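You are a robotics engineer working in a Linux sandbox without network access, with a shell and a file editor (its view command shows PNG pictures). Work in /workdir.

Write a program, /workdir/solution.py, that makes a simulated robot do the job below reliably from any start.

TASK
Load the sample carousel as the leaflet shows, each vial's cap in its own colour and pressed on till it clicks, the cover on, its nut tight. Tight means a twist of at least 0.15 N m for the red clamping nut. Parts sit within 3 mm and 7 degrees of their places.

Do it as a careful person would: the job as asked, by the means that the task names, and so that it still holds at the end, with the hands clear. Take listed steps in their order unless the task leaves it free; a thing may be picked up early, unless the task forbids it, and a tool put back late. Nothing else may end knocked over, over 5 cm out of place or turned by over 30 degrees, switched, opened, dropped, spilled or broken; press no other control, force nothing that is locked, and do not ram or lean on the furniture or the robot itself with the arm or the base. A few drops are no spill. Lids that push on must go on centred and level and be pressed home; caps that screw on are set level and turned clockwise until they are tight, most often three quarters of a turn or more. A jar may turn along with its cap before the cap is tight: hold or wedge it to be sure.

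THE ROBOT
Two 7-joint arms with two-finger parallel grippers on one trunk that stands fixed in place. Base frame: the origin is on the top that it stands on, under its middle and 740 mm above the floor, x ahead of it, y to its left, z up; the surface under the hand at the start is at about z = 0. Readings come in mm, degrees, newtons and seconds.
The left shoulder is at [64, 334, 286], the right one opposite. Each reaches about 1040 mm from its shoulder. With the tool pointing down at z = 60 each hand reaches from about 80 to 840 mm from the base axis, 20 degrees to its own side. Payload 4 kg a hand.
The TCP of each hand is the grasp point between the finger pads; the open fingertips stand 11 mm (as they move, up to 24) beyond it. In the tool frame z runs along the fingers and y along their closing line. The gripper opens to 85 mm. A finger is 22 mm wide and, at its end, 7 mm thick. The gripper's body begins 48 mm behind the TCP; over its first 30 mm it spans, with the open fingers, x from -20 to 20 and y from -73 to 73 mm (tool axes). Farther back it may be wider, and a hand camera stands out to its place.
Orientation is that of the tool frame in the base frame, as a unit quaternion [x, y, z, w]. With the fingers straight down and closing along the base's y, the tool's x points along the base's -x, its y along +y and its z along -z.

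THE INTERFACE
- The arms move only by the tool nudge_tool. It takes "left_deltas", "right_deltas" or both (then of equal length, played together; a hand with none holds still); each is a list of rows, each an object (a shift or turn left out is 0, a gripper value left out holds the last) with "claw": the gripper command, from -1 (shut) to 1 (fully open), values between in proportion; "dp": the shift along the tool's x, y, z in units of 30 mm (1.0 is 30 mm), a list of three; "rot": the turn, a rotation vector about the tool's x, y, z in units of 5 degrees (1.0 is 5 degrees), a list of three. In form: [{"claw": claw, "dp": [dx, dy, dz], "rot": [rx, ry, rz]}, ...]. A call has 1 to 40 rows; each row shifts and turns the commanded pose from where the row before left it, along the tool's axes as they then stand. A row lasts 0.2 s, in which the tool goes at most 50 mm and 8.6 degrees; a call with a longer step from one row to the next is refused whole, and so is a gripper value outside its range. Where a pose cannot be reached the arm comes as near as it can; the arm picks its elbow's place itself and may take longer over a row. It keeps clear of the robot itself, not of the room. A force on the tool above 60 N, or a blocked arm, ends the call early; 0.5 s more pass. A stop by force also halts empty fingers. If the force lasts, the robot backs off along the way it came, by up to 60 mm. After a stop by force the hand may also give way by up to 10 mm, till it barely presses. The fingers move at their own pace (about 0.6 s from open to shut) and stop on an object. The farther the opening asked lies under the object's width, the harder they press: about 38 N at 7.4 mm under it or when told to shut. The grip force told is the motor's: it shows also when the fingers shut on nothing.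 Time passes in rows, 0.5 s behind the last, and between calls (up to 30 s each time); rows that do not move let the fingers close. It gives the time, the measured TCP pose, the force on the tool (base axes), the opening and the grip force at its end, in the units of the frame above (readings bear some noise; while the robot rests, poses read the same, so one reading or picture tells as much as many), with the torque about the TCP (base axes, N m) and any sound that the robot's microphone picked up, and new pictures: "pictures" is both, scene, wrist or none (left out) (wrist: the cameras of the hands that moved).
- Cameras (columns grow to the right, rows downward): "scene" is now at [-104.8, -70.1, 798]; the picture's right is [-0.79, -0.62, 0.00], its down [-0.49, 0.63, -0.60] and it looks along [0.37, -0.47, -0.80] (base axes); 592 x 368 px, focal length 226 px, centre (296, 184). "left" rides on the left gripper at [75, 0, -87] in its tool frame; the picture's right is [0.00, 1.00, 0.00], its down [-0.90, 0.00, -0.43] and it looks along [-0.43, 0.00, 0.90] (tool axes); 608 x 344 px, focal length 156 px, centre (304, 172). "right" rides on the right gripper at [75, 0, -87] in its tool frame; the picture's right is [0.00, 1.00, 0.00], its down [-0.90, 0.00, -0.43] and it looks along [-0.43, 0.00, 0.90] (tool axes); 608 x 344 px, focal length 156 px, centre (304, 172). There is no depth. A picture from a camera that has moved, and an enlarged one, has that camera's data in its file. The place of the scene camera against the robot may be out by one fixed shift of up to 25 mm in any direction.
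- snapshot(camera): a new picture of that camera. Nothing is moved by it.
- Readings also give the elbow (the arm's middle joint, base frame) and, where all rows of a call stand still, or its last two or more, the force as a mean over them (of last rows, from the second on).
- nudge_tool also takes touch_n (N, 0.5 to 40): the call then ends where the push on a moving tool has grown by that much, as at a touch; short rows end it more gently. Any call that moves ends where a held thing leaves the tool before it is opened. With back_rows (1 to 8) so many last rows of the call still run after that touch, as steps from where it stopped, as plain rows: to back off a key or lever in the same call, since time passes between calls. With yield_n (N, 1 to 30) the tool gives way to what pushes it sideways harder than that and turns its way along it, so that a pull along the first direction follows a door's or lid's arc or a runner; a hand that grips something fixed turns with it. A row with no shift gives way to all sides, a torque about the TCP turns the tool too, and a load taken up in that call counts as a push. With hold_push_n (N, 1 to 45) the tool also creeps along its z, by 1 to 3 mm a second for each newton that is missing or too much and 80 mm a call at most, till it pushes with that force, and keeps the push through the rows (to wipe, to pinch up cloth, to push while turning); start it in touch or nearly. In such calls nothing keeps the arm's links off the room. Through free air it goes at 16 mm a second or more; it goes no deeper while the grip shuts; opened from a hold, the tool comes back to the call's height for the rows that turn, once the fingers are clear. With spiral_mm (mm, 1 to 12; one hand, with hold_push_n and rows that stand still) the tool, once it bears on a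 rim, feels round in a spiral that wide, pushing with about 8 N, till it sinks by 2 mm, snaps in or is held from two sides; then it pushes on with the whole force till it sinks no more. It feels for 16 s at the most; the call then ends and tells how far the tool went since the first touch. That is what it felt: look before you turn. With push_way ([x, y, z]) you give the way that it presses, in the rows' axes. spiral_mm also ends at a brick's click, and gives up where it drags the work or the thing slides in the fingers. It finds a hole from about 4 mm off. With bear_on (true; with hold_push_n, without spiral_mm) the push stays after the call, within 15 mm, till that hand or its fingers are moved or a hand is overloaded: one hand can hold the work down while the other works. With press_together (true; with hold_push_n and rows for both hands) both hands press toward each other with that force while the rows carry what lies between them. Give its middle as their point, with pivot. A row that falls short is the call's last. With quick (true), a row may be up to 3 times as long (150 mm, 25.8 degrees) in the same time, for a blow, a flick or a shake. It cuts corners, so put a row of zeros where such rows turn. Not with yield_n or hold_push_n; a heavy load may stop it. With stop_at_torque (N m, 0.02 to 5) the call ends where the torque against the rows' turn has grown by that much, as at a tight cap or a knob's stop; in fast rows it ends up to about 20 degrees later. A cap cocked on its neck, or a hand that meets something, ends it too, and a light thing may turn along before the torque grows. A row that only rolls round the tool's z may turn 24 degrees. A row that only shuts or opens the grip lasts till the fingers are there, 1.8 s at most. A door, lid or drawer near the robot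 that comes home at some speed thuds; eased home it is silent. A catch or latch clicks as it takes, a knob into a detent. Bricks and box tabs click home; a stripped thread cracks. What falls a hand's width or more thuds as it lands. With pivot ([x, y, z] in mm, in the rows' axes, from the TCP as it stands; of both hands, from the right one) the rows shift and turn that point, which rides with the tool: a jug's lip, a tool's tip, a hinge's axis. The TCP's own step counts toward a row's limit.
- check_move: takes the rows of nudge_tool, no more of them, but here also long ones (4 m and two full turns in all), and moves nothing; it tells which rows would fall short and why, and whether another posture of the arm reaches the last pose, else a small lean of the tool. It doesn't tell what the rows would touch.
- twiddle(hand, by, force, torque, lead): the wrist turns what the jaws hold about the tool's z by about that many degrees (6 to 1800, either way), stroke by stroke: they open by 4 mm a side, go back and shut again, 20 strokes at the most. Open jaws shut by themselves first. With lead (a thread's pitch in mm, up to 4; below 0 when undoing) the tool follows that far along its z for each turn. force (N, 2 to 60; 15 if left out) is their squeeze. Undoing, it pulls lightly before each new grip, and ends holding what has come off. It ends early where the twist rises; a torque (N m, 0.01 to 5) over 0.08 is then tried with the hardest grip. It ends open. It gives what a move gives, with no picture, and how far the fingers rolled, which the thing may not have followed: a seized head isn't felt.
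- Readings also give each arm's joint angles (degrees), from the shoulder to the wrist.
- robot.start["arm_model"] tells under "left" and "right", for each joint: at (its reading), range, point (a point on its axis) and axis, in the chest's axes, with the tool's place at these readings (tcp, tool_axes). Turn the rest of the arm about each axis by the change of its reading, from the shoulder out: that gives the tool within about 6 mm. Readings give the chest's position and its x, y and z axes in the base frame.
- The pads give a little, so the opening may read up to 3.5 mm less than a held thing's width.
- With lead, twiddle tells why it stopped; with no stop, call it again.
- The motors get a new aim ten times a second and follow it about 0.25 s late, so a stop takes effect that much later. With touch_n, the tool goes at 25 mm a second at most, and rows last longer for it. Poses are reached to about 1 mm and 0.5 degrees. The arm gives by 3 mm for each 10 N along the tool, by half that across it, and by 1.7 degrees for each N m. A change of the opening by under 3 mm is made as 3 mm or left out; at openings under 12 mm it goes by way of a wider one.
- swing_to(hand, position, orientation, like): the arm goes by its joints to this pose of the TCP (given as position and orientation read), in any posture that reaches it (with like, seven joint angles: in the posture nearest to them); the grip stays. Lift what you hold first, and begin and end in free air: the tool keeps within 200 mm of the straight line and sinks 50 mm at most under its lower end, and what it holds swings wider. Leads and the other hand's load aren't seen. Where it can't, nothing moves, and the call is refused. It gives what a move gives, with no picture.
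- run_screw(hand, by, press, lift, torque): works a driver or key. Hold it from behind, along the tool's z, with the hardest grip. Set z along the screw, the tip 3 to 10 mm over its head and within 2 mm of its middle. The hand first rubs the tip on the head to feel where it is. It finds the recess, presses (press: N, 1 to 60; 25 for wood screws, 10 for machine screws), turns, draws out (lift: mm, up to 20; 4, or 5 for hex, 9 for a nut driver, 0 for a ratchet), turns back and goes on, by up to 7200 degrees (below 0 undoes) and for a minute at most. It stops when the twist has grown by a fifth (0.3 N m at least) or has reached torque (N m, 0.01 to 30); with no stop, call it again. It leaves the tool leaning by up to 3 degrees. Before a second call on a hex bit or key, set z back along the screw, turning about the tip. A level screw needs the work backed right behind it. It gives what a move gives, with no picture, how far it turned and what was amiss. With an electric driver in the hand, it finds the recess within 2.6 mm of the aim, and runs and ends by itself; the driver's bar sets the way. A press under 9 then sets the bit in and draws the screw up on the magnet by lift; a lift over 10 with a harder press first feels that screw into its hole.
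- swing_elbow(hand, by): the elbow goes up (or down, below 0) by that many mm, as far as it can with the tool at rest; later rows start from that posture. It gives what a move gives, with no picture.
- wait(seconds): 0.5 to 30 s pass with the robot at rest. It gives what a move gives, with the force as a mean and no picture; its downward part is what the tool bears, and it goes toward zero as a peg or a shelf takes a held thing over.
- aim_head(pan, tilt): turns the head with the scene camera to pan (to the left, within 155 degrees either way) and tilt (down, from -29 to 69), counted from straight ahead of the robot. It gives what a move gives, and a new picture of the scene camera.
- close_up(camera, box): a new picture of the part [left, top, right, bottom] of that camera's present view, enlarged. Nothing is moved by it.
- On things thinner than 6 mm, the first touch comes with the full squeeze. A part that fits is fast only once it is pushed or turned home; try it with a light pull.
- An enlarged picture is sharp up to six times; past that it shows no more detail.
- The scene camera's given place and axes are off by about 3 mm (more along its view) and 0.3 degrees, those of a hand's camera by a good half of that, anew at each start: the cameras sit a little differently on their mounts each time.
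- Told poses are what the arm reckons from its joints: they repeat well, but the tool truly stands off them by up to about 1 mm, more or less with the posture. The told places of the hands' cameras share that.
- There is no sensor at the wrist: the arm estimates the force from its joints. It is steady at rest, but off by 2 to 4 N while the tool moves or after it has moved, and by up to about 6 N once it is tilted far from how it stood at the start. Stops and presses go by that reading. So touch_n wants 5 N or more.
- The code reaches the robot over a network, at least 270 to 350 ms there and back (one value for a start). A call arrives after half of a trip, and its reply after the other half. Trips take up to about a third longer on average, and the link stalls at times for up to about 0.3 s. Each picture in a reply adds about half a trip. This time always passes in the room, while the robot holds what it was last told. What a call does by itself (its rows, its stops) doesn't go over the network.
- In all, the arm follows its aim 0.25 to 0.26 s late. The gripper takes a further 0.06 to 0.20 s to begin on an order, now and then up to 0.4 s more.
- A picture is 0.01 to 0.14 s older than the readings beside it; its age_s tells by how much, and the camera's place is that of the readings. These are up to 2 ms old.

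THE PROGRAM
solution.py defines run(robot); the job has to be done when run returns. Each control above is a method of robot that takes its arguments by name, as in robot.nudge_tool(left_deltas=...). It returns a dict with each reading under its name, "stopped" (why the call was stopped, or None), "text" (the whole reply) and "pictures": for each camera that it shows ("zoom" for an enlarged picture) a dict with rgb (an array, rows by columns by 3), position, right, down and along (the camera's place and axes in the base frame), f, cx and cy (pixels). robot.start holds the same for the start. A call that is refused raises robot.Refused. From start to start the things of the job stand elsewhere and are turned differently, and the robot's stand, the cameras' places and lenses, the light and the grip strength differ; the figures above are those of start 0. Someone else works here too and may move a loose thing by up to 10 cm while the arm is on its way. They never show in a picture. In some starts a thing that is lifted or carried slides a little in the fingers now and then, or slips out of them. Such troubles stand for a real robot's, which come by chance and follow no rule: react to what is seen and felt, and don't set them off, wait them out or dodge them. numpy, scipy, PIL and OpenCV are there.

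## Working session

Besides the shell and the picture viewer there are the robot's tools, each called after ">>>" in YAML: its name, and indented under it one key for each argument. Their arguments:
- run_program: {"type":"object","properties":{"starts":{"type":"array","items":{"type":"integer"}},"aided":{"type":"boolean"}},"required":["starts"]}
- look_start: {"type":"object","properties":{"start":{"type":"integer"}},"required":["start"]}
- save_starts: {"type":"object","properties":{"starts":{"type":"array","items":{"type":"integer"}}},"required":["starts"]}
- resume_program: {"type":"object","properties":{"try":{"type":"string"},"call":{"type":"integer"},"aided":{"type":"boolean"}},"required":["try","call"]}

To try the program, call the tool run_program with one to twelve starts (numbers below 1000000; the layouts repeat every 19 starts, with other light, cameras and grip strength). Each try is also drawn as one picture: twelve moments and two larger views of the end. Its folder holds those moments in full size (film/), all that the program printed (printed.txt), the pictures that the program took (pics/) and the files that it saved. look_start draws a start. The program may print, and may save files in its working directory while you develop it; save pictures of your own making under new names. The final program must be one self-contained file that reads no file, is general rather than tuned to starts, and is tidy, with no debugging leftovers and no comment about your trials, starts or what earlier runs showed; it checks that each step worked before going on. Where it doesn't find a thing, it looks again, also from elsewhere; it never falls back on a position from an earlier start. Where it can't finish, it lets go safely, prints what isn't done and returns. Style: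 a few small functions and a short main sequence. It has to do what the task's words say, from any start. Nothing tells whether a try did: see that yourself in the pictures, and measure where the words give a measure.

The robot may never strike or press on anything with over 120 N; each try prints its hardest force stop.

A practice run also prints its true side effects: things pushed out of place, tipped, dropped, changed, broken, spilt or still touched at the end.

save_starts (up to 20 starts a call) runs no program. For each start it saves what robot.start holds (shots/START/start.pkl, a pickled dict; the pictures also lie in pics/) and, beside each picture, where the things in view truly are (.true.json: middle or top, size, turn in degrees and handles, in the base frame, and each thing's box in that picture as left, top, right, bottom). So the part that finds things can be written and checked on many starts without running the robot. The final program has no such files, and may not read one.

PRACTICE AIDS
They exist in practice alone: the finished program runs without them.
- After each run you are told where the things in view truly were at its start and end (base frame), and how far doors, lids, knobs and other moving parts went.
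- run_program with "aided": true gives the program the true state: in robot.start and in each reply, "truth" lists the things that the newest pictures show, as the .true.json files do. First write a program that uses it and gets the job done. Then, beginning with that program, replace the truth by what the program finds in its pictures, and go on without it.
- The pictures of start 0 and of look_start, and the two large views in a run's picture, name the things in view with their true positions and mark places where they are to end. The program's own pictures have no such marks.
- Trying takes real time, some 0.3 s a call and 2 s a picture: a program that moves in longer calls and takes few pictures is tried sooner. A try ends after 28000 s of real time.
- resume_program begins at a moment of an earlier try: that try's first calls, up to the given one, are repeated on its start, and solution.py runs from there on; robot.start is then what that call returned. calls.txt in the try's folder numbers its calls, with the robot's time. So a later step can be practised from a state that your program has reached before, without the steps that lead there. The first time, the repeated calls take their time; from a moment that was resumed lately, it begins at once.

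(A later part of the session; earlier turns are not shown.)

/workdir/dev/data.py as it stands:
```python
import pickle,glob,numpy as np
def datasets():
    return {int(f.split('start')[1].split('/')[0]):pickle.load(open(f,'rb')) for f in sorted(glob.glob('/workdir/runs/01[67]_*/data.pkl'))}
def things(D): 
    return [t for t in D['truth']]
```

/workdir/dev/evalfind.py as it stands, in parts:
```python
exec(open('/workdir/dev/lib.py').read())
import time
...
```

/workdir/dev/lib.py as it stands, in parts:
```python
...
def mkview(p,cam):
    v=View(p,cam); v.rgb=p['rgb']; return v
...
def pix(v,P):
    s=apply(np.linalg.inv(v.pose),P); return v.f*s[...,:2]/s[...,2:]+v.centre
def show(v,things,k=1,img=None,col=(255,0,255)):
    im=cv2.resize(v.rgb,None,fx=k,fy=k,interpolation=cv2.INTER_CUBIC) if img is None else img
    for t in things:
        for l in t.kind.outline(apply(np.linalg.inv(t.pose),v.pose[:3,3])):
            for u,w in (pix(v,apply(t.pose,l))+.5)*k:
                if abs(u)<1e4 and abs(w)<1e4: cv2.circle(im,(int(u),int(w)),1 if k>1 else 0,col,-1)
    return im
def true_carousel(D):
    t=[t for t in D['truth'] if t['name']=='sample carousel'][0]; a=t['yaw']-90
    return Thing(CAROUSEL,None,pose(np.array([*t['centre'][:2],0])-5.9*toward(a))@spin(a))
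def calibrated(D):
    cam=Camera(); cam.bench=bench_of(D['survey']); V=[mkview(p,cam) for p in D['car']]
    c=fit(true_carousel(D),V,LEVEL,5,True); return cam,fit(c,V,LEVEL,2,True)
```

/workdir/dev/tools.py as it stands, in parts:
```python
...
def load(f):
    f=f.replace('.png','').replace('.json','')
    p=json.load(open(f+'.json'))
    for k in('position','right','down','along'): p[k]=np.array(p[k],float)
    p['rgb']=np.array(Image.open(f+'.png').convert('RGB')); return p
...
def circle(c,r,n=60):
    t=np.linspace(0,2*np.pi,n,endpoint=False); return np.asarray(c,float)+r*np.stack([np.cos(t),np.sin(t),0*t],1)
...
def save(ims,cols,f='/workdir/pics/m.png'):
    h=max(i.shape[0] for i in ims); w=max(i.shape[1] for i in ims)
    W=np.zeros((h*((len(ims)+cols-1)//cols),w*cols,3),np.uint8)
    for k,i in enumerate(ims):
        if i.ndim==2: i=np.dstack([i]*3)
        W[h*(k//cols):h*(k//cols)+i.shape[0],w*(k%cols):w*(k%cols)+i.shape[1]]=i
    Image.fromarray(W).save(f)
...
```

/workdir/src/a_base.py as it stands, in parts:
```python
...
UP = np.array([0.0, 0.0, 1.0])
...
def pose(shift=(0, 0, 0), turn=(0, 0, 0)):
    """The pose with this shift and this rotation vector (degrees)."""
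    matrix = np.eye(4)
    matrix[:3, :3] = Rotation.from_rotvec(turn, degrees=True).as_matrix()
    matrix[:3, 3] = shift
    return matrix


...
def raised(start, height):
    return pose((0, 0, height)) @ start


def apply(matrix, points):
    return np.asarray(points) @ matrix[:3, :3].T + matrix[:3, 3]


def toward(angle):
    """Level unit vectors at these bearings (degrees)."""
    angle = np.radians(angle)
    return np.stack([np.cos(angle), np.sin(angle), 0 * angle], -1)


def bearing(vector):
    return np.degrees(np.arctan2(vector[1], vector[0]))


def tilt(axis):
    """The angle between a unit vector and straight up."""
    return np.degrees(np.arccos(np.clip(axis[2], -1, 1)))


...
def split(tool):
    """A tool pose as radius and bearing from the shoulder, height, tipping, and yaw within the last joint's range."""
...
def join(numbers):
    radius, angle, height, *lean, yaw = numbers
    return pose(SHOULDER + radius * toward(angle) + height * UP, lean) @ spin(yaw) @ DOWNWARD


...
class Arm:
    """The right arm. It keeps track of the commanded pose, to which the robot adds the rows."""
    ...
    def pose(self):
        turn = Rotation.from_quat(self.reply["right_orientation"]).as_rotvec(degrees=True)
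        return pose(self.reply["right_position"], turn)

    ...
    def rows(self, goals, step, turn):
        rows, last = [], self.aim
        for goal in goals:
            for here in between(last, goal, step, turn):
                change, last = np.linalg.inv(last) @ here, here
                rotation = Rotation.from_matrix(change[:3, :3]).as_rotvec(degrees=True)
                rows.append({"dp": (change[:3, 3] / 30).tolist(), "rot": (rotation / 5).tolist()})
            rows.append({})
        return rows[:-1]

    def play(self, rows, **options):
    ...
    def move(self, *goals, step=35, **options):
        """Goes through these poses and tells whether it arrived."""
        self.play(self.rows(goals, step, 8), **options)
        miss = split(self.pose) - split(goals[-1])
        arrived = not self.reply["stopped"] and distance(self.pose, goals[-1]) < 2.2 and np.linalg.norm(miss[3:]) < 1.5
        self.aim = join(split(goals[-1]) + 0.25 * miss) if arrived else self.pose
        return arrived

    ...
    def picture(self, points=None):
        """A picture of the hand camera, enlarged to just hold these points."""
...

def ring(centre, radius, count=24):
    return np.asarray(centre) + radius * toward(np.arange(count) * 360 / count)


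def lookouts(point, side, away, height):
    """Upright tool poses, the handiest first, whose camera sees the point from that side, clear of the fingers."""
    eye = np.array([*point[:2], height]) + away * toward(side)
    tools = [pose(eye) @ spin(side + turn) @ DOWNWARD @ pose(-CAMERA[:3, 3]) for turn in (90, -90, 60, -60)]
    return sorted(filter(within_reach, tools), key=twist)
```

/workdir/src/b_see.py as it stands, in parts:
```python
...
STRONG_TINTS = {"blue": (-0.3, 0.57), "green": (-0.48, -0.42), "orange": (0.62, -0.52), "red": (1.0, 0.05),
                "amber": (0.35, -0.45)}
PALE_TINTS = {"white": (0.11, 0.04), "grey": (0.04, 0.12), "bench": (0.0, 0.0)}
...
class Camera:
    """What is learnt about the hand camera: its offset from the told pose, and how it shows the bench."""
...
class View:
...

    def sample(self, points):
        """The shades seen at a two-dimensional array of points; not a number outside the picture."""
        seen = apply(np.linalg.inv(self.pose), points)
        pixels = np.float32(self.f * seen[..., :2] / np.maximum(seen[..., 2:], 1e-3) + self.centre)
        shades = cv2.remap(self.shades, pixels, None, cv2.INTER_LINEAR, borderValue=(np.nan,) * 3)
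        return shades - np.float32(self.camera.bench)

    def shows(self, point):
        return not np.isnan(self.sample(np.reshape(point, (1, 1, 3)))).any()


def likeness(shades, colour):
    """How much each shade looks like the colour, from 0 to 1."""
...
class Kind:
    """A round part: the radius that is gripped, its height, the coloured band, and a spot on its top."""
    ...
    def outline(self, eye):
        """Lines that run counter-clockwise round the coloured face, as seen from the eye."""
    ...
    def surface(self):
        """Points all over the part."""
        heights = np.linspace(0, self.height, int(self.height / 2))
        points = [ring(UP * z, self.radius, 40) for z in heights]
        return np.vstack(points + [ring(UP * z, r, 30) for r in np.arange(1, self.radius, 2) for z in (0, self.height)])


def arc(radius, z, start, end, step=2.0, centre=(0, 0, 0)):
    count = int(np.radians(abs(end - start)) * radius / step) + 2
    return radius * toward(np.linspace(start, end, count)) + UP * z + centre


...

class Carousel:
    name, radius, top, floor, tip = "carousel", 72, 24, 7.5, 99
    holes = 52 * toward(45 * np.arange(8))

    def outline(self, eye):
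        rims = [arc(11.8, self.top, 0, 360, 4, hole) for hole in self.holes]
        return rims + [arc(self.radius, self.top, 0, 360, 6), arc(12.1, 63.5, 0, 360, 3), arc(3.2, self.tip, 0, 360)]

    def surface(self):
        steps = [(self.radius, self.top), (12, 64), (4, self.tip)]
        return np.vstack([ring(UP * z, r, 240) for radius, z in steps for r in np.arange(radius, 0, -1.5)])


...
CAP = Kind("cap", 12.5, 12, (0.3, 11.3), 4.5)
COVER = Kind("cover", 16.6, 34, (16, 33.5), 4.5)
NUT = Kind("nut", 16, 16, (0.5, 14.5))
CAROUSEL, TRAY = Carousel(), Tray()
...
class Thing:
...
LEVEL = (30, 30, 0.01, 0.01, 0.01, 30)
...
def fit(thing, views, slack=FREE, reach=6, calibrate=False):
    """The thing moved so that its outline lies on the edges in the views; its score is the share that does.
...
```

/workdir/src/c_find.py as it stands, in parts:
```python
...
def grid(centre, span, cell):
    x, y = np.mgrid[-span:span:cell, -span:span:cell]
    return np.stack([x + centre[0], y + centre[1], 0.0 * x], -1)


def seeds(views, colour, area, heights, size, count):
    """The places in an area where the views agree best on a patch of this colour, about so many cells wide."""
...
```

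View /workdir/pics/m.png

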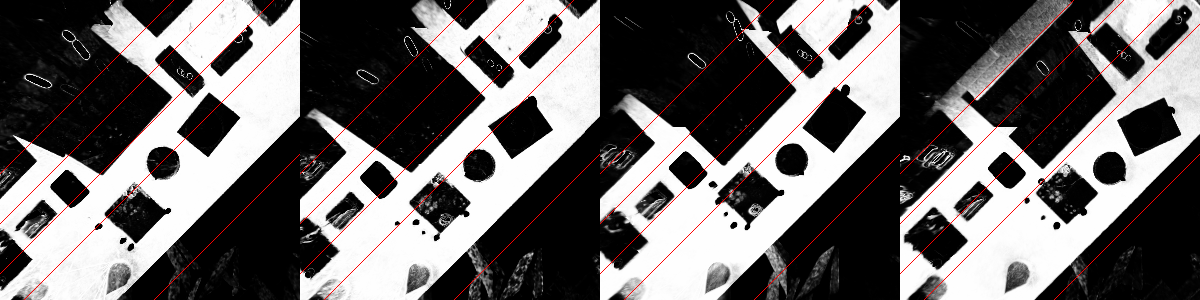

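```bash
cd /workdir
python - <<'E'
s=open('src/a_base.py').read()
s=s.replace('''            rows.append({})
        return rows[:-1]
''','''        return rows
''')
i=s.index('def lookouts')
s=s[:i].rstrip()+'\n'
s=s.replace('''def bearing(vector):''','''def ring(centre, radius, count=24):
    return np.asarray(centre) + radius * toward(np.arange(count) * 360 / count)


def bearing(vector):''')
i=s.rindex('def ring')
s=s[:i].rstrip()+'\n'
open('src/a_base.py','w').write(s)
s=open('src/b_see.py').read()
s=s.replace('''    def sample(self, points):
        """The shades seen at a two-dimensional array of points; not a number outside the picture."""
        seen = apply(np.linalg.inv(self.pose), points)
        pixels = np.float32(self.f * seen[..., :2] / np.maximum(seen[..., 2:], 1e-3) + self.centre)
        shades = cv2.remap(self.shades, pixels, None, cv2.INTER_LINEAR, borderValue=(np.nan,) * 3)
''','''    def pixels(self, points):
        seen = apply(np.linalg.inv(self.pose), points)
        return np.float32(self.f * seen[..., :2] / np.maximum(seen[..., 2:], 1e-3) + self.centre)

    def sample(self, points):
        """The shades seen at a two-dimensional array of points; not a number outside the picture."""
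        shades = cv2.remap(self.shades, self.pixels(points), None, cv2.INTER_LINEAR, borderValue=(np.nan,) * 3)
''')
open('src/b_see.py','w').write(s)
E
cat > src/d_room.py <<'E'


# ---------------------------------------------------------------- free room

AREA = grid((480, -520), 520, 4)


def disc(radius):
    return cv2.getStructuringElement(cv2.MORPH_ELLIPSE, (2 * radius + 1,) * 2)


def bench_shade(views):
    """The most common pale green of the views."""
    shades = np.vstack([view.sample(AREA).reshape(-1, 3) for view in views]) + views[0].camera.bench
    shade = np.array([-0.08, -0.08, 5.0])
    for spread in (0.12, 0.08, 0.05):
        shade = np.median(shades[np.linalg.norm((shades - shade) * (1, 1, 0.08), axis=1) < spread], 0)
    return shade


def footprints(views):
    """Where things stand on the bench: (middle, size, turn) of the large ones, and the middles of the small ones."""
    def boxes(mask):
        for contour in cv2.findContours(mask, cv2.RETR_LIST, cv2.CHAIN_APPROX_NONE)[0]:
            middle, size, turn = cv2.minAreaRect(np.float32(AREA[contour[:, 0, 1], contour[:, 0, 0], :2]))
            yield np.array([*middle, 0]), np.add(size, 4), turn

    bare = np.nan_to_num([likeness(view.sample(AREA + 5 * UP), "bench") for view in views]).max(0)
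    taken = np.uint8(bare < 0.4)
    large = cv2.morphologyEx(taken, cv2.MORPH_OPEN, disc(8))
    small = cv2.morphologyEx(taken & (1 - cv2.dilate(large, disc(2))), cv2.MORPH_OPEN, disc(1))
    return list(boxes(large)), [middle for middle, size, _ in boxes(small) if size.max() < 90]


def carve(views, known):
    """The heights of all that is in the way besides the known things: space is free where bench shows behind it."""
    floors = []
    for view in views:
        bench, plate = (np.uint8(likeness(view.shades - view.camera.bench, c) > 0.3) for c in ("bench", "grey"))
        for thing in known:
            hull = cv2.convexHull(np.int32(view.pixels(apply(thing.pose, thing.kind.surface())).clip(-9999, 9999)))
            cv2.fillConvexPoly(plate, hull, 1)
        floors.append([cv2.morphologyEx(mask, cv2.MORPH_CLOSE, disc(5)) for mask in (bench, bench | plate)])
    heights = np.zeros(AREA.shape[:2], np.float32)
    for z in range(2, 280, 6):
        free = [cv2.remap(floor[z > 6], view.pixels(AREA + z * UP), None, cv2.INTER_NEAREST)
                for view, floor in zip(views, floors)]
        heights[~np.any(free, 0)] = z + 4
    return ndimage.median_filter(heights, 5).repeat(4, 0).repeat(4, 1)


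class Room:
    """A height map in millimetre cells, grown sideways by several margins."""

    def __init__(self, ground, things):
        heights = ground.copy()
        for thing in things:
            points = apply(thing.pose, thing.kind.surface())
            np.maximum.at(heights, self.cells(points), points[:, 2])
        self.maps = np.stack([cv2.dilate(heights, disc(margin)) for margin in (1, 2, 3, 5, 8)], -1)

    @staticmethod
    def cells(points):
        return tuple(np.clip(points[:, :2] - AREA[0, 0, :2] + 2, 0, 4 * len(AREA) - 1).astype(int).T)

    def depth(self, points):
        """For each margin, how far the points would have to rise to be clear."""
        return (self.maps[self.cells(points)] - points[:, 2:]).max(0)

    def margin(self, points):
        """How many of the margins the points keep."""
        return int((self.depth(points) < -1.5).sum())


def fingertip(opening):
    return np.interp(opening, (25, 50, 85), (24.5, 21.3, 11))


def hand(opening, gripped=85):
    """Points all over the hand, in the tool frame, with the fingertips as far out as they come on closing."""
    tip, gap = fingertip(min(opening, gripped)), opening / 2
    finger = [(-11, 11, gap, gap + 7, tip - 8, tip, 2), (-11, 11, gap, gap + 13, tip - 20, tip - 9, 3),
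              (-13, 13, gap, gap + 22, -18, tip - 24, 4), (-16, 16, gap, gap + 33, -45, -18, 5)]
    body = [(-24, 24, 0, 76, -80, -43, 8), (50, 110, 0, 50, -125, -75, 12), (-60, 60, 0, 50, -150, -66, 14),
            (-55, 95, 0, 55, -330, -145, 25)]
    points = np.vstack([list(product(*(np.linspace(box[i], box[i + 1], int((box[i + 1] - box[i]) / box[6]) + 2)
                                       for i in (0, 2, 4)))) for box in finger + body])
    return np.vstack([points, points * (1, -1, 1)])
E
cat > dev/collect.py <<'E'

def log(*a): print(*a,file=open('log.txt','a'))
def run(robot):
    import pickle
    arm=Arm(robot); D={}
    def mv(*g,**k):
        ok=arm.move(*g,**k); m=split(arm.pose)-split(g[-1]); log('mv',ok,np.round(split(g[-1])[[0,1,2,6]]),np.round(m,2),arm.reply['stopped'],np.round(arm.reply['right_joint angles']))
    def keep(name,p):
        p=dict(p); p['tool']=arm.pose; D.setdefault(name,[]).append(p)
    robot.nudge_tool(left_deltas=[{'dp':[0,1,-.3]}]*5)
    mv(raised(arm.aim,330-arm.aim[2,3]))
    for r,a,y in ((500,-65,100),(350,-70,130),(350,-35,180),(350,5,200),(550,3,255),(630,-12,270),(630,-32,270),(630,-32,90),(630,-52,90)):
        mv(join([r,a,44,0,0,0,a+y])); keep('wide',arm.picture())
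    D['truth']=robot.start['truth']
    pickle.dump(D,open('data.pkl','wb'))
E
cat src/a_base.py dev/collect.py > solution.py
```

```text
(no output)
```

>>> run_program:
  starts: [10,13,37]
  aided: true

```text
start 10: the program ran to its end; ended at 34 s after 20 calls; force stops 0; side effects: none; picture: runs/019_start10/film.png
truly, at the start (base frame, mm): sample carousel middle [489.0, -503.0, 50.0], turned -114.0 degrees; white vial middle [282.0, -215.0, 24.0], turned 90.0 degrees; blue vial middle [299.0, -302.0, 30.0], turned -44.0 degrees; blue vial middle [330.0, -396.0, 30.0], turned -44.0 degrees; orange vial middle [267.0, -335.0, 30.0], turned -44.0 degrees; green vial middle [394.0, -394.0, 30.0], turned -44.0 degrees; orange vial middle [331.0, -332.0, 30.0], turned -44.0 degrees; orange vial middle [362.0, -363.0, 30.0], turned -44.0 degrees; carousel cover middle [627.0, -668.0, 23.0], turned 141.0 degrees; white snap cap middle [297.0, -430.0, 12.0], turned 136.0 degrees; blue snap cap middle [203.0, -400.0, 12.0], turned 136.0 degrees; blue snap cap middle [190.0, -346.0, 6.0], turned 47.0 degrees; orange snap cap middle [307.0, -525.0, 9.0], turned 158.0 degrees; green snap cap middle [163.0, -377.0, 6.0], turned 45.0 degrees; orange snap cap middle [246.0, -250.0, 6.0], turned 46.0 degrees; orange snap cap middle [328.0, -461.0, 12.0], turned 136.0 degrees
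truly, at the end (base frame, mm): sample carousel middle [489.0, -503.0, 50.0], turned -114.0 degrees; white vial middle [282.0, -215.0, 24.0], turned 90.0 degrees; blue vial middle [299.0, -302.0, 30.0], turned -44.0 degrees; blue vial middle [330.0, -396.0, 30.0], turned -44.0 degrees; orange vial middle [267.0, -335.0, 30.0], turned -44.0 degrees; green vial middle [394.0, -394.0, 30.0], turned -44.0 degrees; orange vial middle [331.0, -332.0, 30.0], turned -44.0 degrees; orange vial middle [362.0, -363.0, 30.0], turned -44.0 degrees; carousel cover middle [627.0, -668.0, 23.0], turned 141.0 degrees; white snap cap middle [297.0, -430.0, 12.0], turned 136.0 degrees; blue snap cap middle [203.0, -400.0, 12.0], turned 136.0 degrees; blue snap cap middle [190.0, -346.0, 6.0], turned 47.0 degrees; orange snap cap middle [307.0, -525.0, 9.0], turned 158.0 degrees; green snap cap middle [163.0, -377.0, 6.0], turned 45.0 degrees; orange snap cap middle [246.0, -250.0, 6.0], turned 46.0 degrees; orange snap cap middle [328.0, -461.0, 12.0], turned 136.0 degrees

start 13: the program ran to its end; ended at 33 s after 20 calls; force stops 0; side effects: none; picture: runs/019_start13/film.png
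truly, at the start (base frame, mm): sample carousel middle [502.0, -623.0, 50.0], turned -51.0 degrees; white vial middle [377.0, -419.0, 30.0], turned -45.0 degrees; blue vial middle [295.0, -361.0, 24.0], turned 176.0 degrees; blue vial middle [414.0, -502.0, 27.0], turned 97.0 degrees; orange vial middle [346.0, -388.0, 30.0], turned -45.0 degrees; green vial middle [471.0, -449.0, 30.0], turned -45.0 degrees; orange vial middle [412.0, -307.0, 11.0], turned 132.0 degrees; orange vial middle [441.0, -418.0, 30.0], turned -45.0 degrees; carousel cover middle [648.0, -771.0, 23.0], turned 141.0 degrees; white snap cap middle [374.0, -484.0, 12.0], turned 135.0 degrees; blue snap cap middle [244.0, -446.0, 9.0], turned -22.0 degrees; blue snap cap middle [344.0, -331.0, 6.0], turned 45.0 degrees; orange snap cap middle [378.0, -579.0, 10.0], turned 14.0 degrees; green snap cap middle [312.0, -484.0, 12.0], turned 135.0 degrees; orange snap cap middle [312.0, -422.0, 12.0], turned 135.0 degrees; orange snap cap middle [250.0, -391.0, 6.0], turned 125.0 degrees
truly, at the end (base frame, mm): sample carousel middle [502.0, -623.0, 50.0], turned -51.0 degrees; white vial middle [377.0, -419.0, 30.0], turned -45.0 degrees; blue vial middle [295.0, -361.0, 24.0], turned 176.0 degrees; blue vial middle [414.0, -502.0, 27.0], turned 97.0 degrees; orange vial middle [346.0, -388.0, 30.0], turned -45.0 degrees; green vial middle [471.0, -449.0, 30.0], turned -45.0 degrees; orange vial middle [412.0, -307.0, 11.0], turned 132.0 degrees; orange vial middle [441.0, -418.0, 30.0], turned -45.0 degrees; carousel cover middle [648.0, -771.0, 23.0], turned 141.0 degrees; white snap cap middle [374.0, -484.0, 12.0], turned 135.0 degrees; blue snap cap middle [244.0, -446.0, 9.0], turned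 -22.0 degrees; blue snap cap middle [344.0, -331.0, 6.0], turned 45.0 degrees; orange snap cap middle [378.0, -579.0, 10.0], turned 14.0 degrees; green snap cap middle [312.0, -484.0, 12.0], turned 135.0 degrees; orange snap cap middle [312.0, -422.0, 12.0], turned 135.0 degrees; orange snap cap middle [250.0, -391.0, 6.0], turned 125.0 degrees

start 37: the program ran to its end; ended at 32 s after 20 calls; force stops 0; side effects: none; picture: runs/019_start37/film.png
truly, at the start (base frame, mm): sample carousel middle [471.0, -695.0, 50.0], turned -40.0 degrees; white vial middle [377.0, -490.0, 30.0], turned -45.0 degrees; blue vial middle [378.0, -426.0, 30.0], turned -45.0 degrees; blue vial middle [346.0, -364.0, 24.0], turned 164.0 degrees; orange vial middle [330.0, -541.0, 30.0], turned -9.0 degrees; green vial middle [472.0, -520.0, 30.0], turned -45.0 degrees; orange vial middle [409.0, -458.0, 30.0], turned -45.0 degrees; orange vial middle [441.0, -489.0, 30.0], turned -45.0 degrees; carousel cover middle [630.0, -826.0, 23.0], turned 115.0 degrees; white snap cap middle [280.0, -428.0, 6.0], turned 93.0 degrees; blue snap cap middle [281.0, -524.0, 12.0], turned 135.0 degrees; blue snap cap middle [247.0, -481.0, 6.0], turned -162.0 degrees; orange snap cap middle [303.0, -586.0, 10.0], turned 113.0 degrees; green snap cap middle [423.0, -419.0, 6.0], turned 43.0 degrees; orange snap cap middle [312.0, -493.0, 12.0], turned 135.0 degrees; orange snap cap middle [405.0, -586.0, 12.0], turned 135.0 degrees
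truly, at the end (base frame, mm): sample carousel middle [471.0, -695.0, 50.0], turned -40.0 degrees; white vial middle [377.0, -490.0, 30.0], turned -45.0 degrees; blue vial middle [378.0, -426.0, 30.0], turned -45.0 degrees; blue vial middle [346.0, -364.0, 24.0], turned 164.0 degrees; orange vial middle [330.0, -541.0, 30.0], turned -9.0 degrees; green vial middle [472.0, -520.0, 30.0], turned -45.0 degrees; orange vial middle [409.0, -458.0, 30.0], turned -45.0 degrees; orange vial middle [441.0, -489.0, 30.0], turned -45.0 degrees; carousel cover middle [630.0, -826.0, 23.0], turned 115.0 degrees; white snap cap middle [280.0, -428.0, 6.0], turned 93.0 degrees; blue snap cap middle [281.0, -524.0, 12.0], turned 135.0 degrees; blue snap cap middle [247.0, -481.0, 6.0], turned -162.0 degrees; orange snap cap middle [303.0, -586.0, 10.0], turned 113.0 degrees; green snap cap middle [423.0, -419.0, 6.0], turned 43.0 degrees; orange snap cap middle [312.0, -493.0, 12.0], turned 135.0 degrees; orange snap cap middle [405.0, -586.0, 12.0], turned 135.0 degrees
```

```bash
cd /workdir && cat >> src/c_find.py <<'E'


def best_of(guesses, views, slack, reach, least):
    """The guess that fits the views best, if it scores at least so much."""
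    things = [fit(guess, views, slack, reach) for guess in guesses]
    return max((thing for thing in things if thing.score >= least), key=lambda thing: thing.score, default=None)


def pointer_bearing(views, middle):
    rims = np.array([ring(middle + UP * z, radius, 180) for radius in (75, 78, 81) for z in (3, 9)])
    red = np.nansum([likeness(view.sample(rims), "red") for view in views], (0, 1))
    return 2.0 * ndimage.gaussian_filter1d(red, 2, mode="wrap").argmax()


def find_carousel(views, prints):
    middles = [middle for middle, size, _ in prints if abs(size - 2 * CAROUSEL.radius).max() < 16]
    guesses = [Thing(CAROUSEL, None, pose(middle, (0, 0, pointer_bearing(views, middle)))) for middle in middles]
    return best_of(guesses, views, LEVEL, 7, 0.3)


def find_tray(views, prints):
    guesses = [Thing(TRAY, None, pose(middle, (0, 0, turn + quarter))) for middle, size, turn in prints
               if abs(size - 186).max() < 20 for quarter in (0, 90, 180, 270)]
    return best_of(guesses, views, LEVEL, 9, 0.3)


def find_cover(views, area):
    guesses = [Thing(COVER, None, pose([*seed[:2], 6])) for seed in seeds(views, "amber", area, [22], 34, 3)]
    return best_of(guesses, views, (30, 30, 2, 2, 2, 1), 9, 0.3)


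def find_nut(views, area):
    guesses = [Thing(NUT, "red", pose([*seed[:2], 5])) for seed in seeds(views, "red", area, range(8, 30, 4), 9, 5)]
    return best_of(guesses, views, (30, 30, 6, 10, 10, 1), 7, 0.3)
E
cat > /tmp/a.py <<'E'
exec(open('/workdir/dev/lib.py').read())
import time
ims=[]
for s in (10,13,37):
    D=pickle.load(open(f'runs/019_start{s}/data.pkl','rb')); cam=Camera(); V=[mkview(p,cam) for p in D['wide']]; t0=time.time()
    cam.bench=bench_shade(V); big,small=footprints(V)
    print(s,cam.bench,[(m[:2].round(),z.round()) for m,z,t in big if 120<z.min()<260])
    c=find_carousel(V,big); tr=find_tray(V,big); cv=find_cover(V,AREA); nut=find_nut(V,grid(cv.pose[:3,3],240,3))
    tc=true_carousel(D)
    print('  car',c.pose[:3,3]-tc.pose[:3,3],bearing(c.pose[:,0])-bearing(tc.pose[:,0]),c.score,'tray',tr.pose[:2,3],bearing(tr.pose[:,0]),tr.score,'\n  cover',cv.pose[:3,3],cv.score,'nut',nut.pose[:3,3],tilt(nut.pose[:,2]),nut.score,time.time()-t0)
    class DISC:
        def surface(self): return np.vstack([ring(UP*z,78) for z in (0,20)])
    H=carve(V,[c,tr,replace(cv,kind=DISC()),nut]); print('  ',time.time()-t0)
    im=cv2.applyColorMap(np.uint8(np.sqrt(H/280)*255),cv2.COLORMAP_JET)[...,::-1].copy()
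    for m in small: cv2.circle(im,tuple(int(x[0]) for x in Room.cells(m[None]))[::-1],8,(255,255,255),-1)
    for t in (c,tr,cv,nut): im[Room.cells(apply(t.pose,np.vstack(t.kind.outline(np.array([0,1.,500])))))]=255; 
    ims.append(cv2.resize(im[::-1,::-1],None,fx=.45,fy=.45,interpolation=cv2.INTER_AREA))
save(ims,3)
E
OMP_NUM_THREADS=1 python /tmp/a.py 2>&1 | grep -v Warn; grep -c True runs/019*/log.txt
```

```text
10 [-0.06 -0.09  5.02] [(array([772., -78.]), array([152., 452.])), (array([ 646., -686.]), array([168., 211.])), (array([ 681., -311.]), array([249., 446.])), (array([ 496., -504.]), array([132., 132.])), (array([ 283., -413.]), array([137., 179.]))]
Traceback (most recent call last):
  File "/tmp/a.py", line 10, in <module>
    print('  car',c.pose[:3,3]-tc.pose[:3,3],bearing(c.pose[:,0])-bearing(tc.pose[:,0]),c.score,'tray',tr.pose[:2,3],bearing(tr.pose[:,0]),tr.score,'\n  cover',cv.pose[:3,3],cv.score,'nut',nut.pose[:3,3],tilt(nut.pose[:,2]),nut.score,time.time()-t0)
                                                                                                       ^^^^^^^
AttributeError: 'NoneType' object has no attribute 'pose'
runs/019_start10/log.txt:10
runs/019_start13/log.txt:10
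runs/019_start37/log.txt:10
```

View /workdir/pics/m.png

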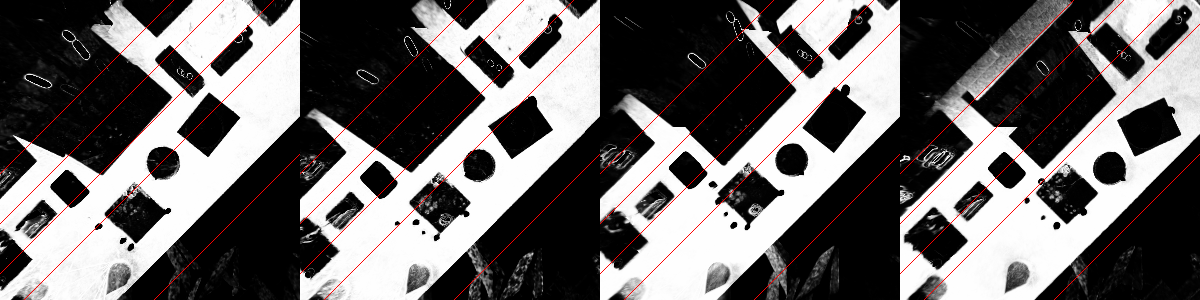

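```bash
cd /workdir && python - <<'E'
s=open('src/d_room.py').read()
s=s.replace('''    bare = np.nan_to_num([likeness(view.sample(AREA + 5 * UP), "bench") for view in views]).max(0)
    taken = np.uint8(bare < 0.4)
''','''    bare = np.nansum([likeness(view.sample(AREA + 5 * UP), "bench") for view in views], 0)
    taken = cv2.medianBlur(np.uint8(bare < 1.3), 3)
''')
open('src/d_room.py','w').write(s)
E
OMP_NUM_THREADS=1 python /tmp/a.py 2>&1 | grep -v Warn
```

```text
10 [-0.06 -0.09  5.02] [(array([ 647., -686.]), array([169., 212.])), (array([ 494., -506.]), array([136., 136.])), (array([ 298., -394.]), array([185., 185.]))]
  car [ 0.43 -0.16  0.  ] 0.6045910949684128 0.8268320710815813 tray [ 299.7  -396.48] -44.26531824241046 0.7129186275338187 
  cover [  581.15 -1038.3      7.07] 0.43027335062405236 nut [ 674.32 -780.75    9.01] 11.117222831871066 0.756800068215212 2.0431015491485596
   4.622406244277954
13 [-0.08 -0.1   5.03] [(array([ 667., -790.]), array([168., 218.])), (array([ 720., -426.]), array([224., 461.])), (array([ 506., -620.]), array([132., 136.])), (array([ 373., -445.]), array([185., 188.]))]
Traceback (most recent call last):
  File "/tmp/a.py", line 8, in <module>
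    c=find_carousel(V,big); tr=find_tray(V,big); cv=find_cover(V,AREA); nut=find_nut(V,grid(cv.pose[:3,3],240,3))
                                                                                            ^^^^^^^
AttributeError: 'NoneType' object has no attribute 'pose'
```

View /workdir/pics/m.png

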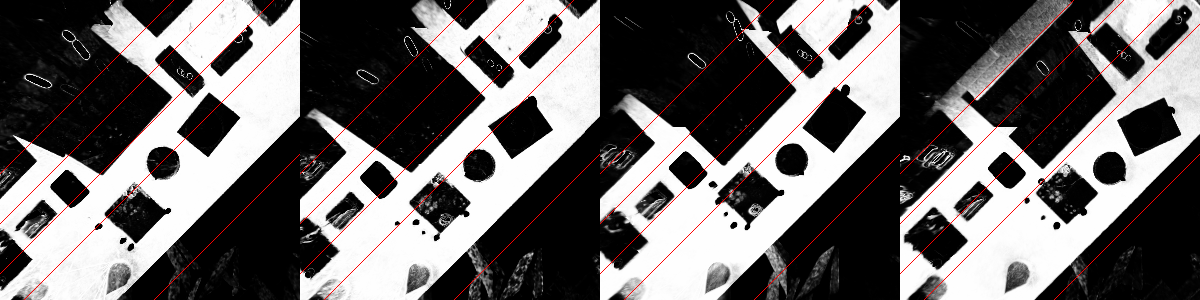

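```bash
cd /workdir && cat > /tmp/b.py <<'E'
exec(open('/workdir/dev/lib.py').read())
DS=datasets(); ims=[]
for s in (19,26,30):
    D=DS[s]; cam,c=calibrated(D); t=[t for t in D['truth'] if 'cover' in t['name']][0]; V=[mkview(p,cam) for p in D['cover']]
    cv=fit(Thing(COVER,None,pose([*t['centre'][:2],6])),V,(30,30,.2,.1,.1,1),4)
    sh=V[0].sample(ring(cv.pose[:3,3]+16*UP,50,100)[None])[0]; print(s,cv.pose[:3,3]-[*t['centre'][:2],0],cv.score,np.nanpercentile(sh,[20,50,80],axis=0).T.ravel(), V[0].sample(ring(cv.pose[:3,3]+34*UP,10,30)[None])[0].mean(0))
    for v in V[:2]:
        im=show(v,[cv])
        for z,col in ((0,(0,255,0)),(16,(0,255,255))):
            for u,w in pix(v,ring(cv.pose[:3,3]+z*UP,76,40)): cv2.circle(im,(int(u+.5),int(w+.5)),0,col,-1)
        ims.append(im)
save(ims[:4],2)
E
OMP_NUM_THREADS=1 python /tmp/b.py 2>&1 | grep -v Warn
```

```text
19 [-0.45  0.23  6.02] 0.9839467725333002 [ 0.21  0.27  0.28 -0.35 -0.34 -0.13 -0.67 -0.62 -0.28] [ 0.11  0.08 -0.83]
26 [ 1.11 -0.42  6.03] 1.0 [ 0.25  0.27  0.28 -0.33 -0.32 -0.2  -0.55 -0.51 -0.29] [ 0.11  0.12 -0.76]
30 [0.4  0.57 6.05] 0.980880789334384 [ 0.24  0.26  0.28 -0.33 -0.31 -0.18 -0.63 -0.6  -0.36] [ 0.11  0.11 -0.83]
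```

View /workdir/pics/m.png

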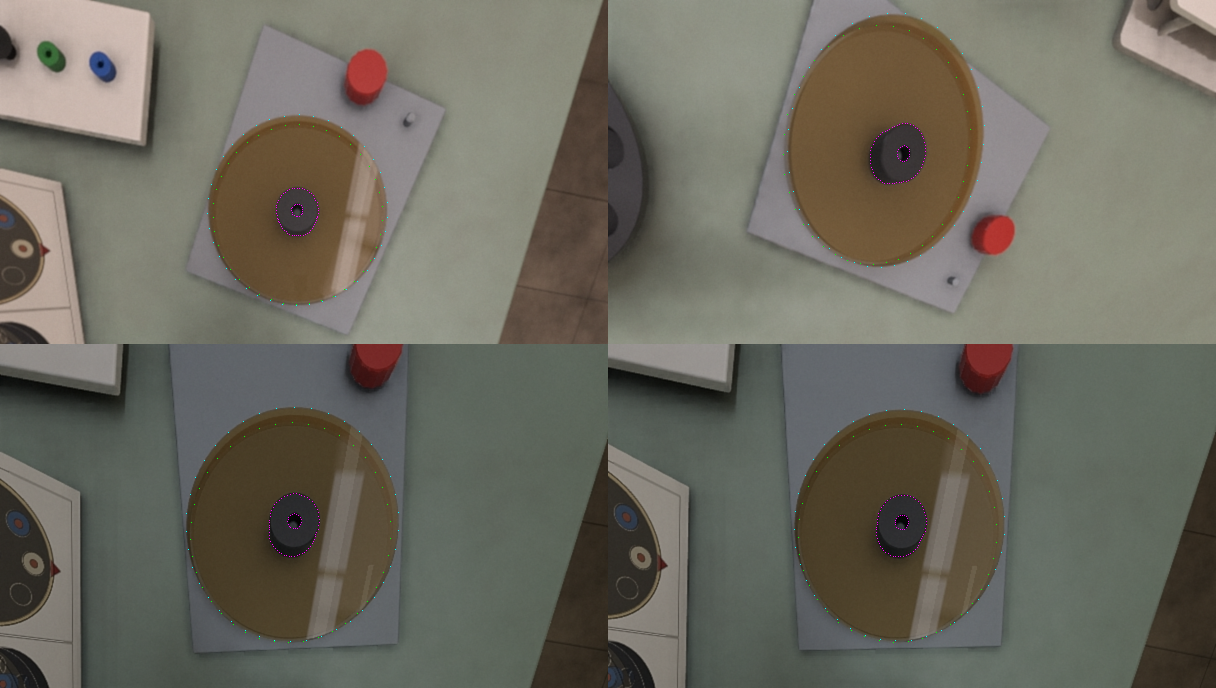

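```bash
cd /workdir && python - <<'E'
s=open('src/b_see.py').read()
s=s.replace('''"amber": (0.35, -0.45)}''','''"amber": (0.27, -0.33)}''')
s=s.replace('''class Carousel:''','''class Cover(Kind):
    """The hub, and the clear disc round it."""

    def outline(self, eye):
        return super().outline(eye) + [line[::3] for line in DISC.outline(eye)]

    def surface(self):
        return np.vstack([super().surface(), DISC.surface()])


class Carousel:''')
s=s.replace('''COVER = Kind("cover", 16.6, 34, (16, 33.5), 4.5)''','''DISC = Kind("disc", 76, 16, (0, 16))
COVER = Cover("cover", 16.6, 34, (16, 33.5), 4.5)''')
s=s.replace('''        heights = np.linspace(0, self.height, int(self.height / 2))
        points = [ring(UP * z, self.radius, 40) for z in heights]
        return np.vstack(points + [ring(UP * z, r, 30) for r in np.arange(1, self.radius, 2) for z in (0, self.height)])
''','''        side = [(self.radius, z) for z in np.linspace(0, self.height, int(self.height / 2))]
        ends = product(np.arange(1, self.radius, 2), (0, self.height))
        return np.vstack([arc(radius, z, 0, 360) for radius, z in [*side, *ends]])
''')
open('src/b_see.py','w').write(s)
s=open('src/c_find.py').read()
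s=s.replace('''    guesses = [Thing(COVER, None, pose([*seed[:2], 6])) for seed in seeds(views, "amber", area, [22], 34, 3)]
    return best_of(guesses, views, (30, 30, 2, 2, 2, 1), 9, 0.3)
''','''    discs = [Thing(DISC, "amber", pose([*seed[:2], 6])) for seed in seeds(views, "amber", area, [22], 34, 3)]
    guesses = [Thing(COVER, None, fit(disc, views, LEVEL, 20).pose) for disc in discs]
    return best_of(guesses, views, (30, 30, 2, 2, 2, 1), 4, 0.3)
''').replace("abs(size - 2 * CAROUSEL.radius).max() < 16","abs(size - 138).max() < 16")
open('src/c_find.py','w').write(s)
E
sed -i 's/replace(cv,kind=DISC())/cv/; /class DISC/d; /def surface(self): return np.vstack/d' /tmp/a.py
cat > /tmp/b.py <<'E'
exec(open('/workdir/dev/lib.py').read())
DS=datasets(); ims=[]
for s in (19,22,24,26,30,32):
    D=DS[s]; cam,c=calibrated(D); t=[t for t in D['truth'] if 'cover' in t['name']][0]; V=[mkview(p,cam) for p in D['cover']+D['wide']]
    n=find_nut(V,grid(t['centre'],200,3)); out=[]
    if not n: print(s,'none'); continue
    for h in (14.5,16,18,20,22):
        for r in (15.5,16.2):
            m=fit(replace(n,kind=Kind('nut',r,h,(0,h))),V[:2],(3,3,.5,3,3,1),3); out.append(round(m.score,2))
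    print(s,n.pose[:3,3],tilt(n.pose[:,2]).round(),np.array(out), V[0].sample(ring(n.middle,5)[None])[0].mean(0))
    for v in V[:2]:
        if not v.shows(n.middle): continue
        u,w=pix(v,n.middle).astype(int); ims.append(show(v,[n],3)[max(0,3*w-130):3*w+130,max(0,3*u-130):3*u+130])
save(ims,5)
E
OMP_NUM_THREADS=1 python /tmp/b.py 2>&1 | grep -v Warn; cp pics/m.png pics/n.png; OMP_NUM_THREADS=1 python /tmp/a.py 2>&1 | grep -v Warn
```

```text
19 [ 758.6  -873.45    8.42] 38.0 [0.84 0.9  0.83 0.87 0.88 0.85 0.88 0.79 0.91 0.73] [ 1.03  0.01 -0.52]
22 [ 738.57 -788.59    0.54] 2.0 [0.99 0.97 0.99 0.89 0.92 0.63 0.73 0.61 0.69 0.6 ] [ 1.1   0.   -0.53]
24 none
26 none
30 [ 764.06 -891.33   -9.72] 18.0 [0 0 0 0 0 0 0 0 0 0] [nan nan nan]
32 none
10 [-0.06 -0.09  5.02] [(array([ 647., -686.]), array([169., 212.])), (array([ 494., -506.]), array([136., 136.])), (array([ 298., -394.]), array([185., 185.]))]
  car [ 0.43 -0.16  0.  ] 0.6045910949684128 0.8268320710815813 tray [ 299.7  -396.48] -44.26531824241046 0.7129186275338187 
  cover [ 628.93 -668.38    1.57] 0.9017725258493353 nut [ 674.1  -780.66    9.1 ] 11.111628816395621 0.7635101867597344 4.760457277297974
   9.914302349090576
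13 [-0.08 -0.1   5.03] [(array([ 667., -790.]), array([168., 218.])), (array([ 720., -426.]), array([224., 461.])), (array([ 506., -620.]), array([132., 136.])), (array([ 373., -445.]), array([185., 188.]))]
  car [-1.36  0.53 -0.  ] -0.1661987145275532 0.6729331465401182 tray [ 377.37 -449.3 ] -45.22548374779683 0.6664031617288901 
  cover [ 649.67 -774.     -2.16] 0.6509210568466538 nut [ 776.41 -835.56    0.65] 30.36944041426649 0.48345293134388984 5.0789031982421875
   11.26524043083191
37 [-0.1  -0.09  5.01] [(array([ 916., -786.]), array([360., 164.])), (array([ 640., -848.]), array([165., 215.])), (array([ 702., -514.]), array([200., 463.])), (array([ 474., -688.]), array([132., 136.])), (array([ 376., -518.]), array([198., 178.]))]
  car [ 0.2   1.58 -0.  ] -0.06572228432128213 0.7264540041887195 tray [ 377.43 -519.36] -45.119060435154644 0.6894576890679445 
  cover [ 632.79 -825.67   -0.88] 0.7032311339313347 nut [ 693.36 -920.84    6.12] 12.601228954466754 0.6992619926199262 4.034191608428955
   9.969608545303345
```

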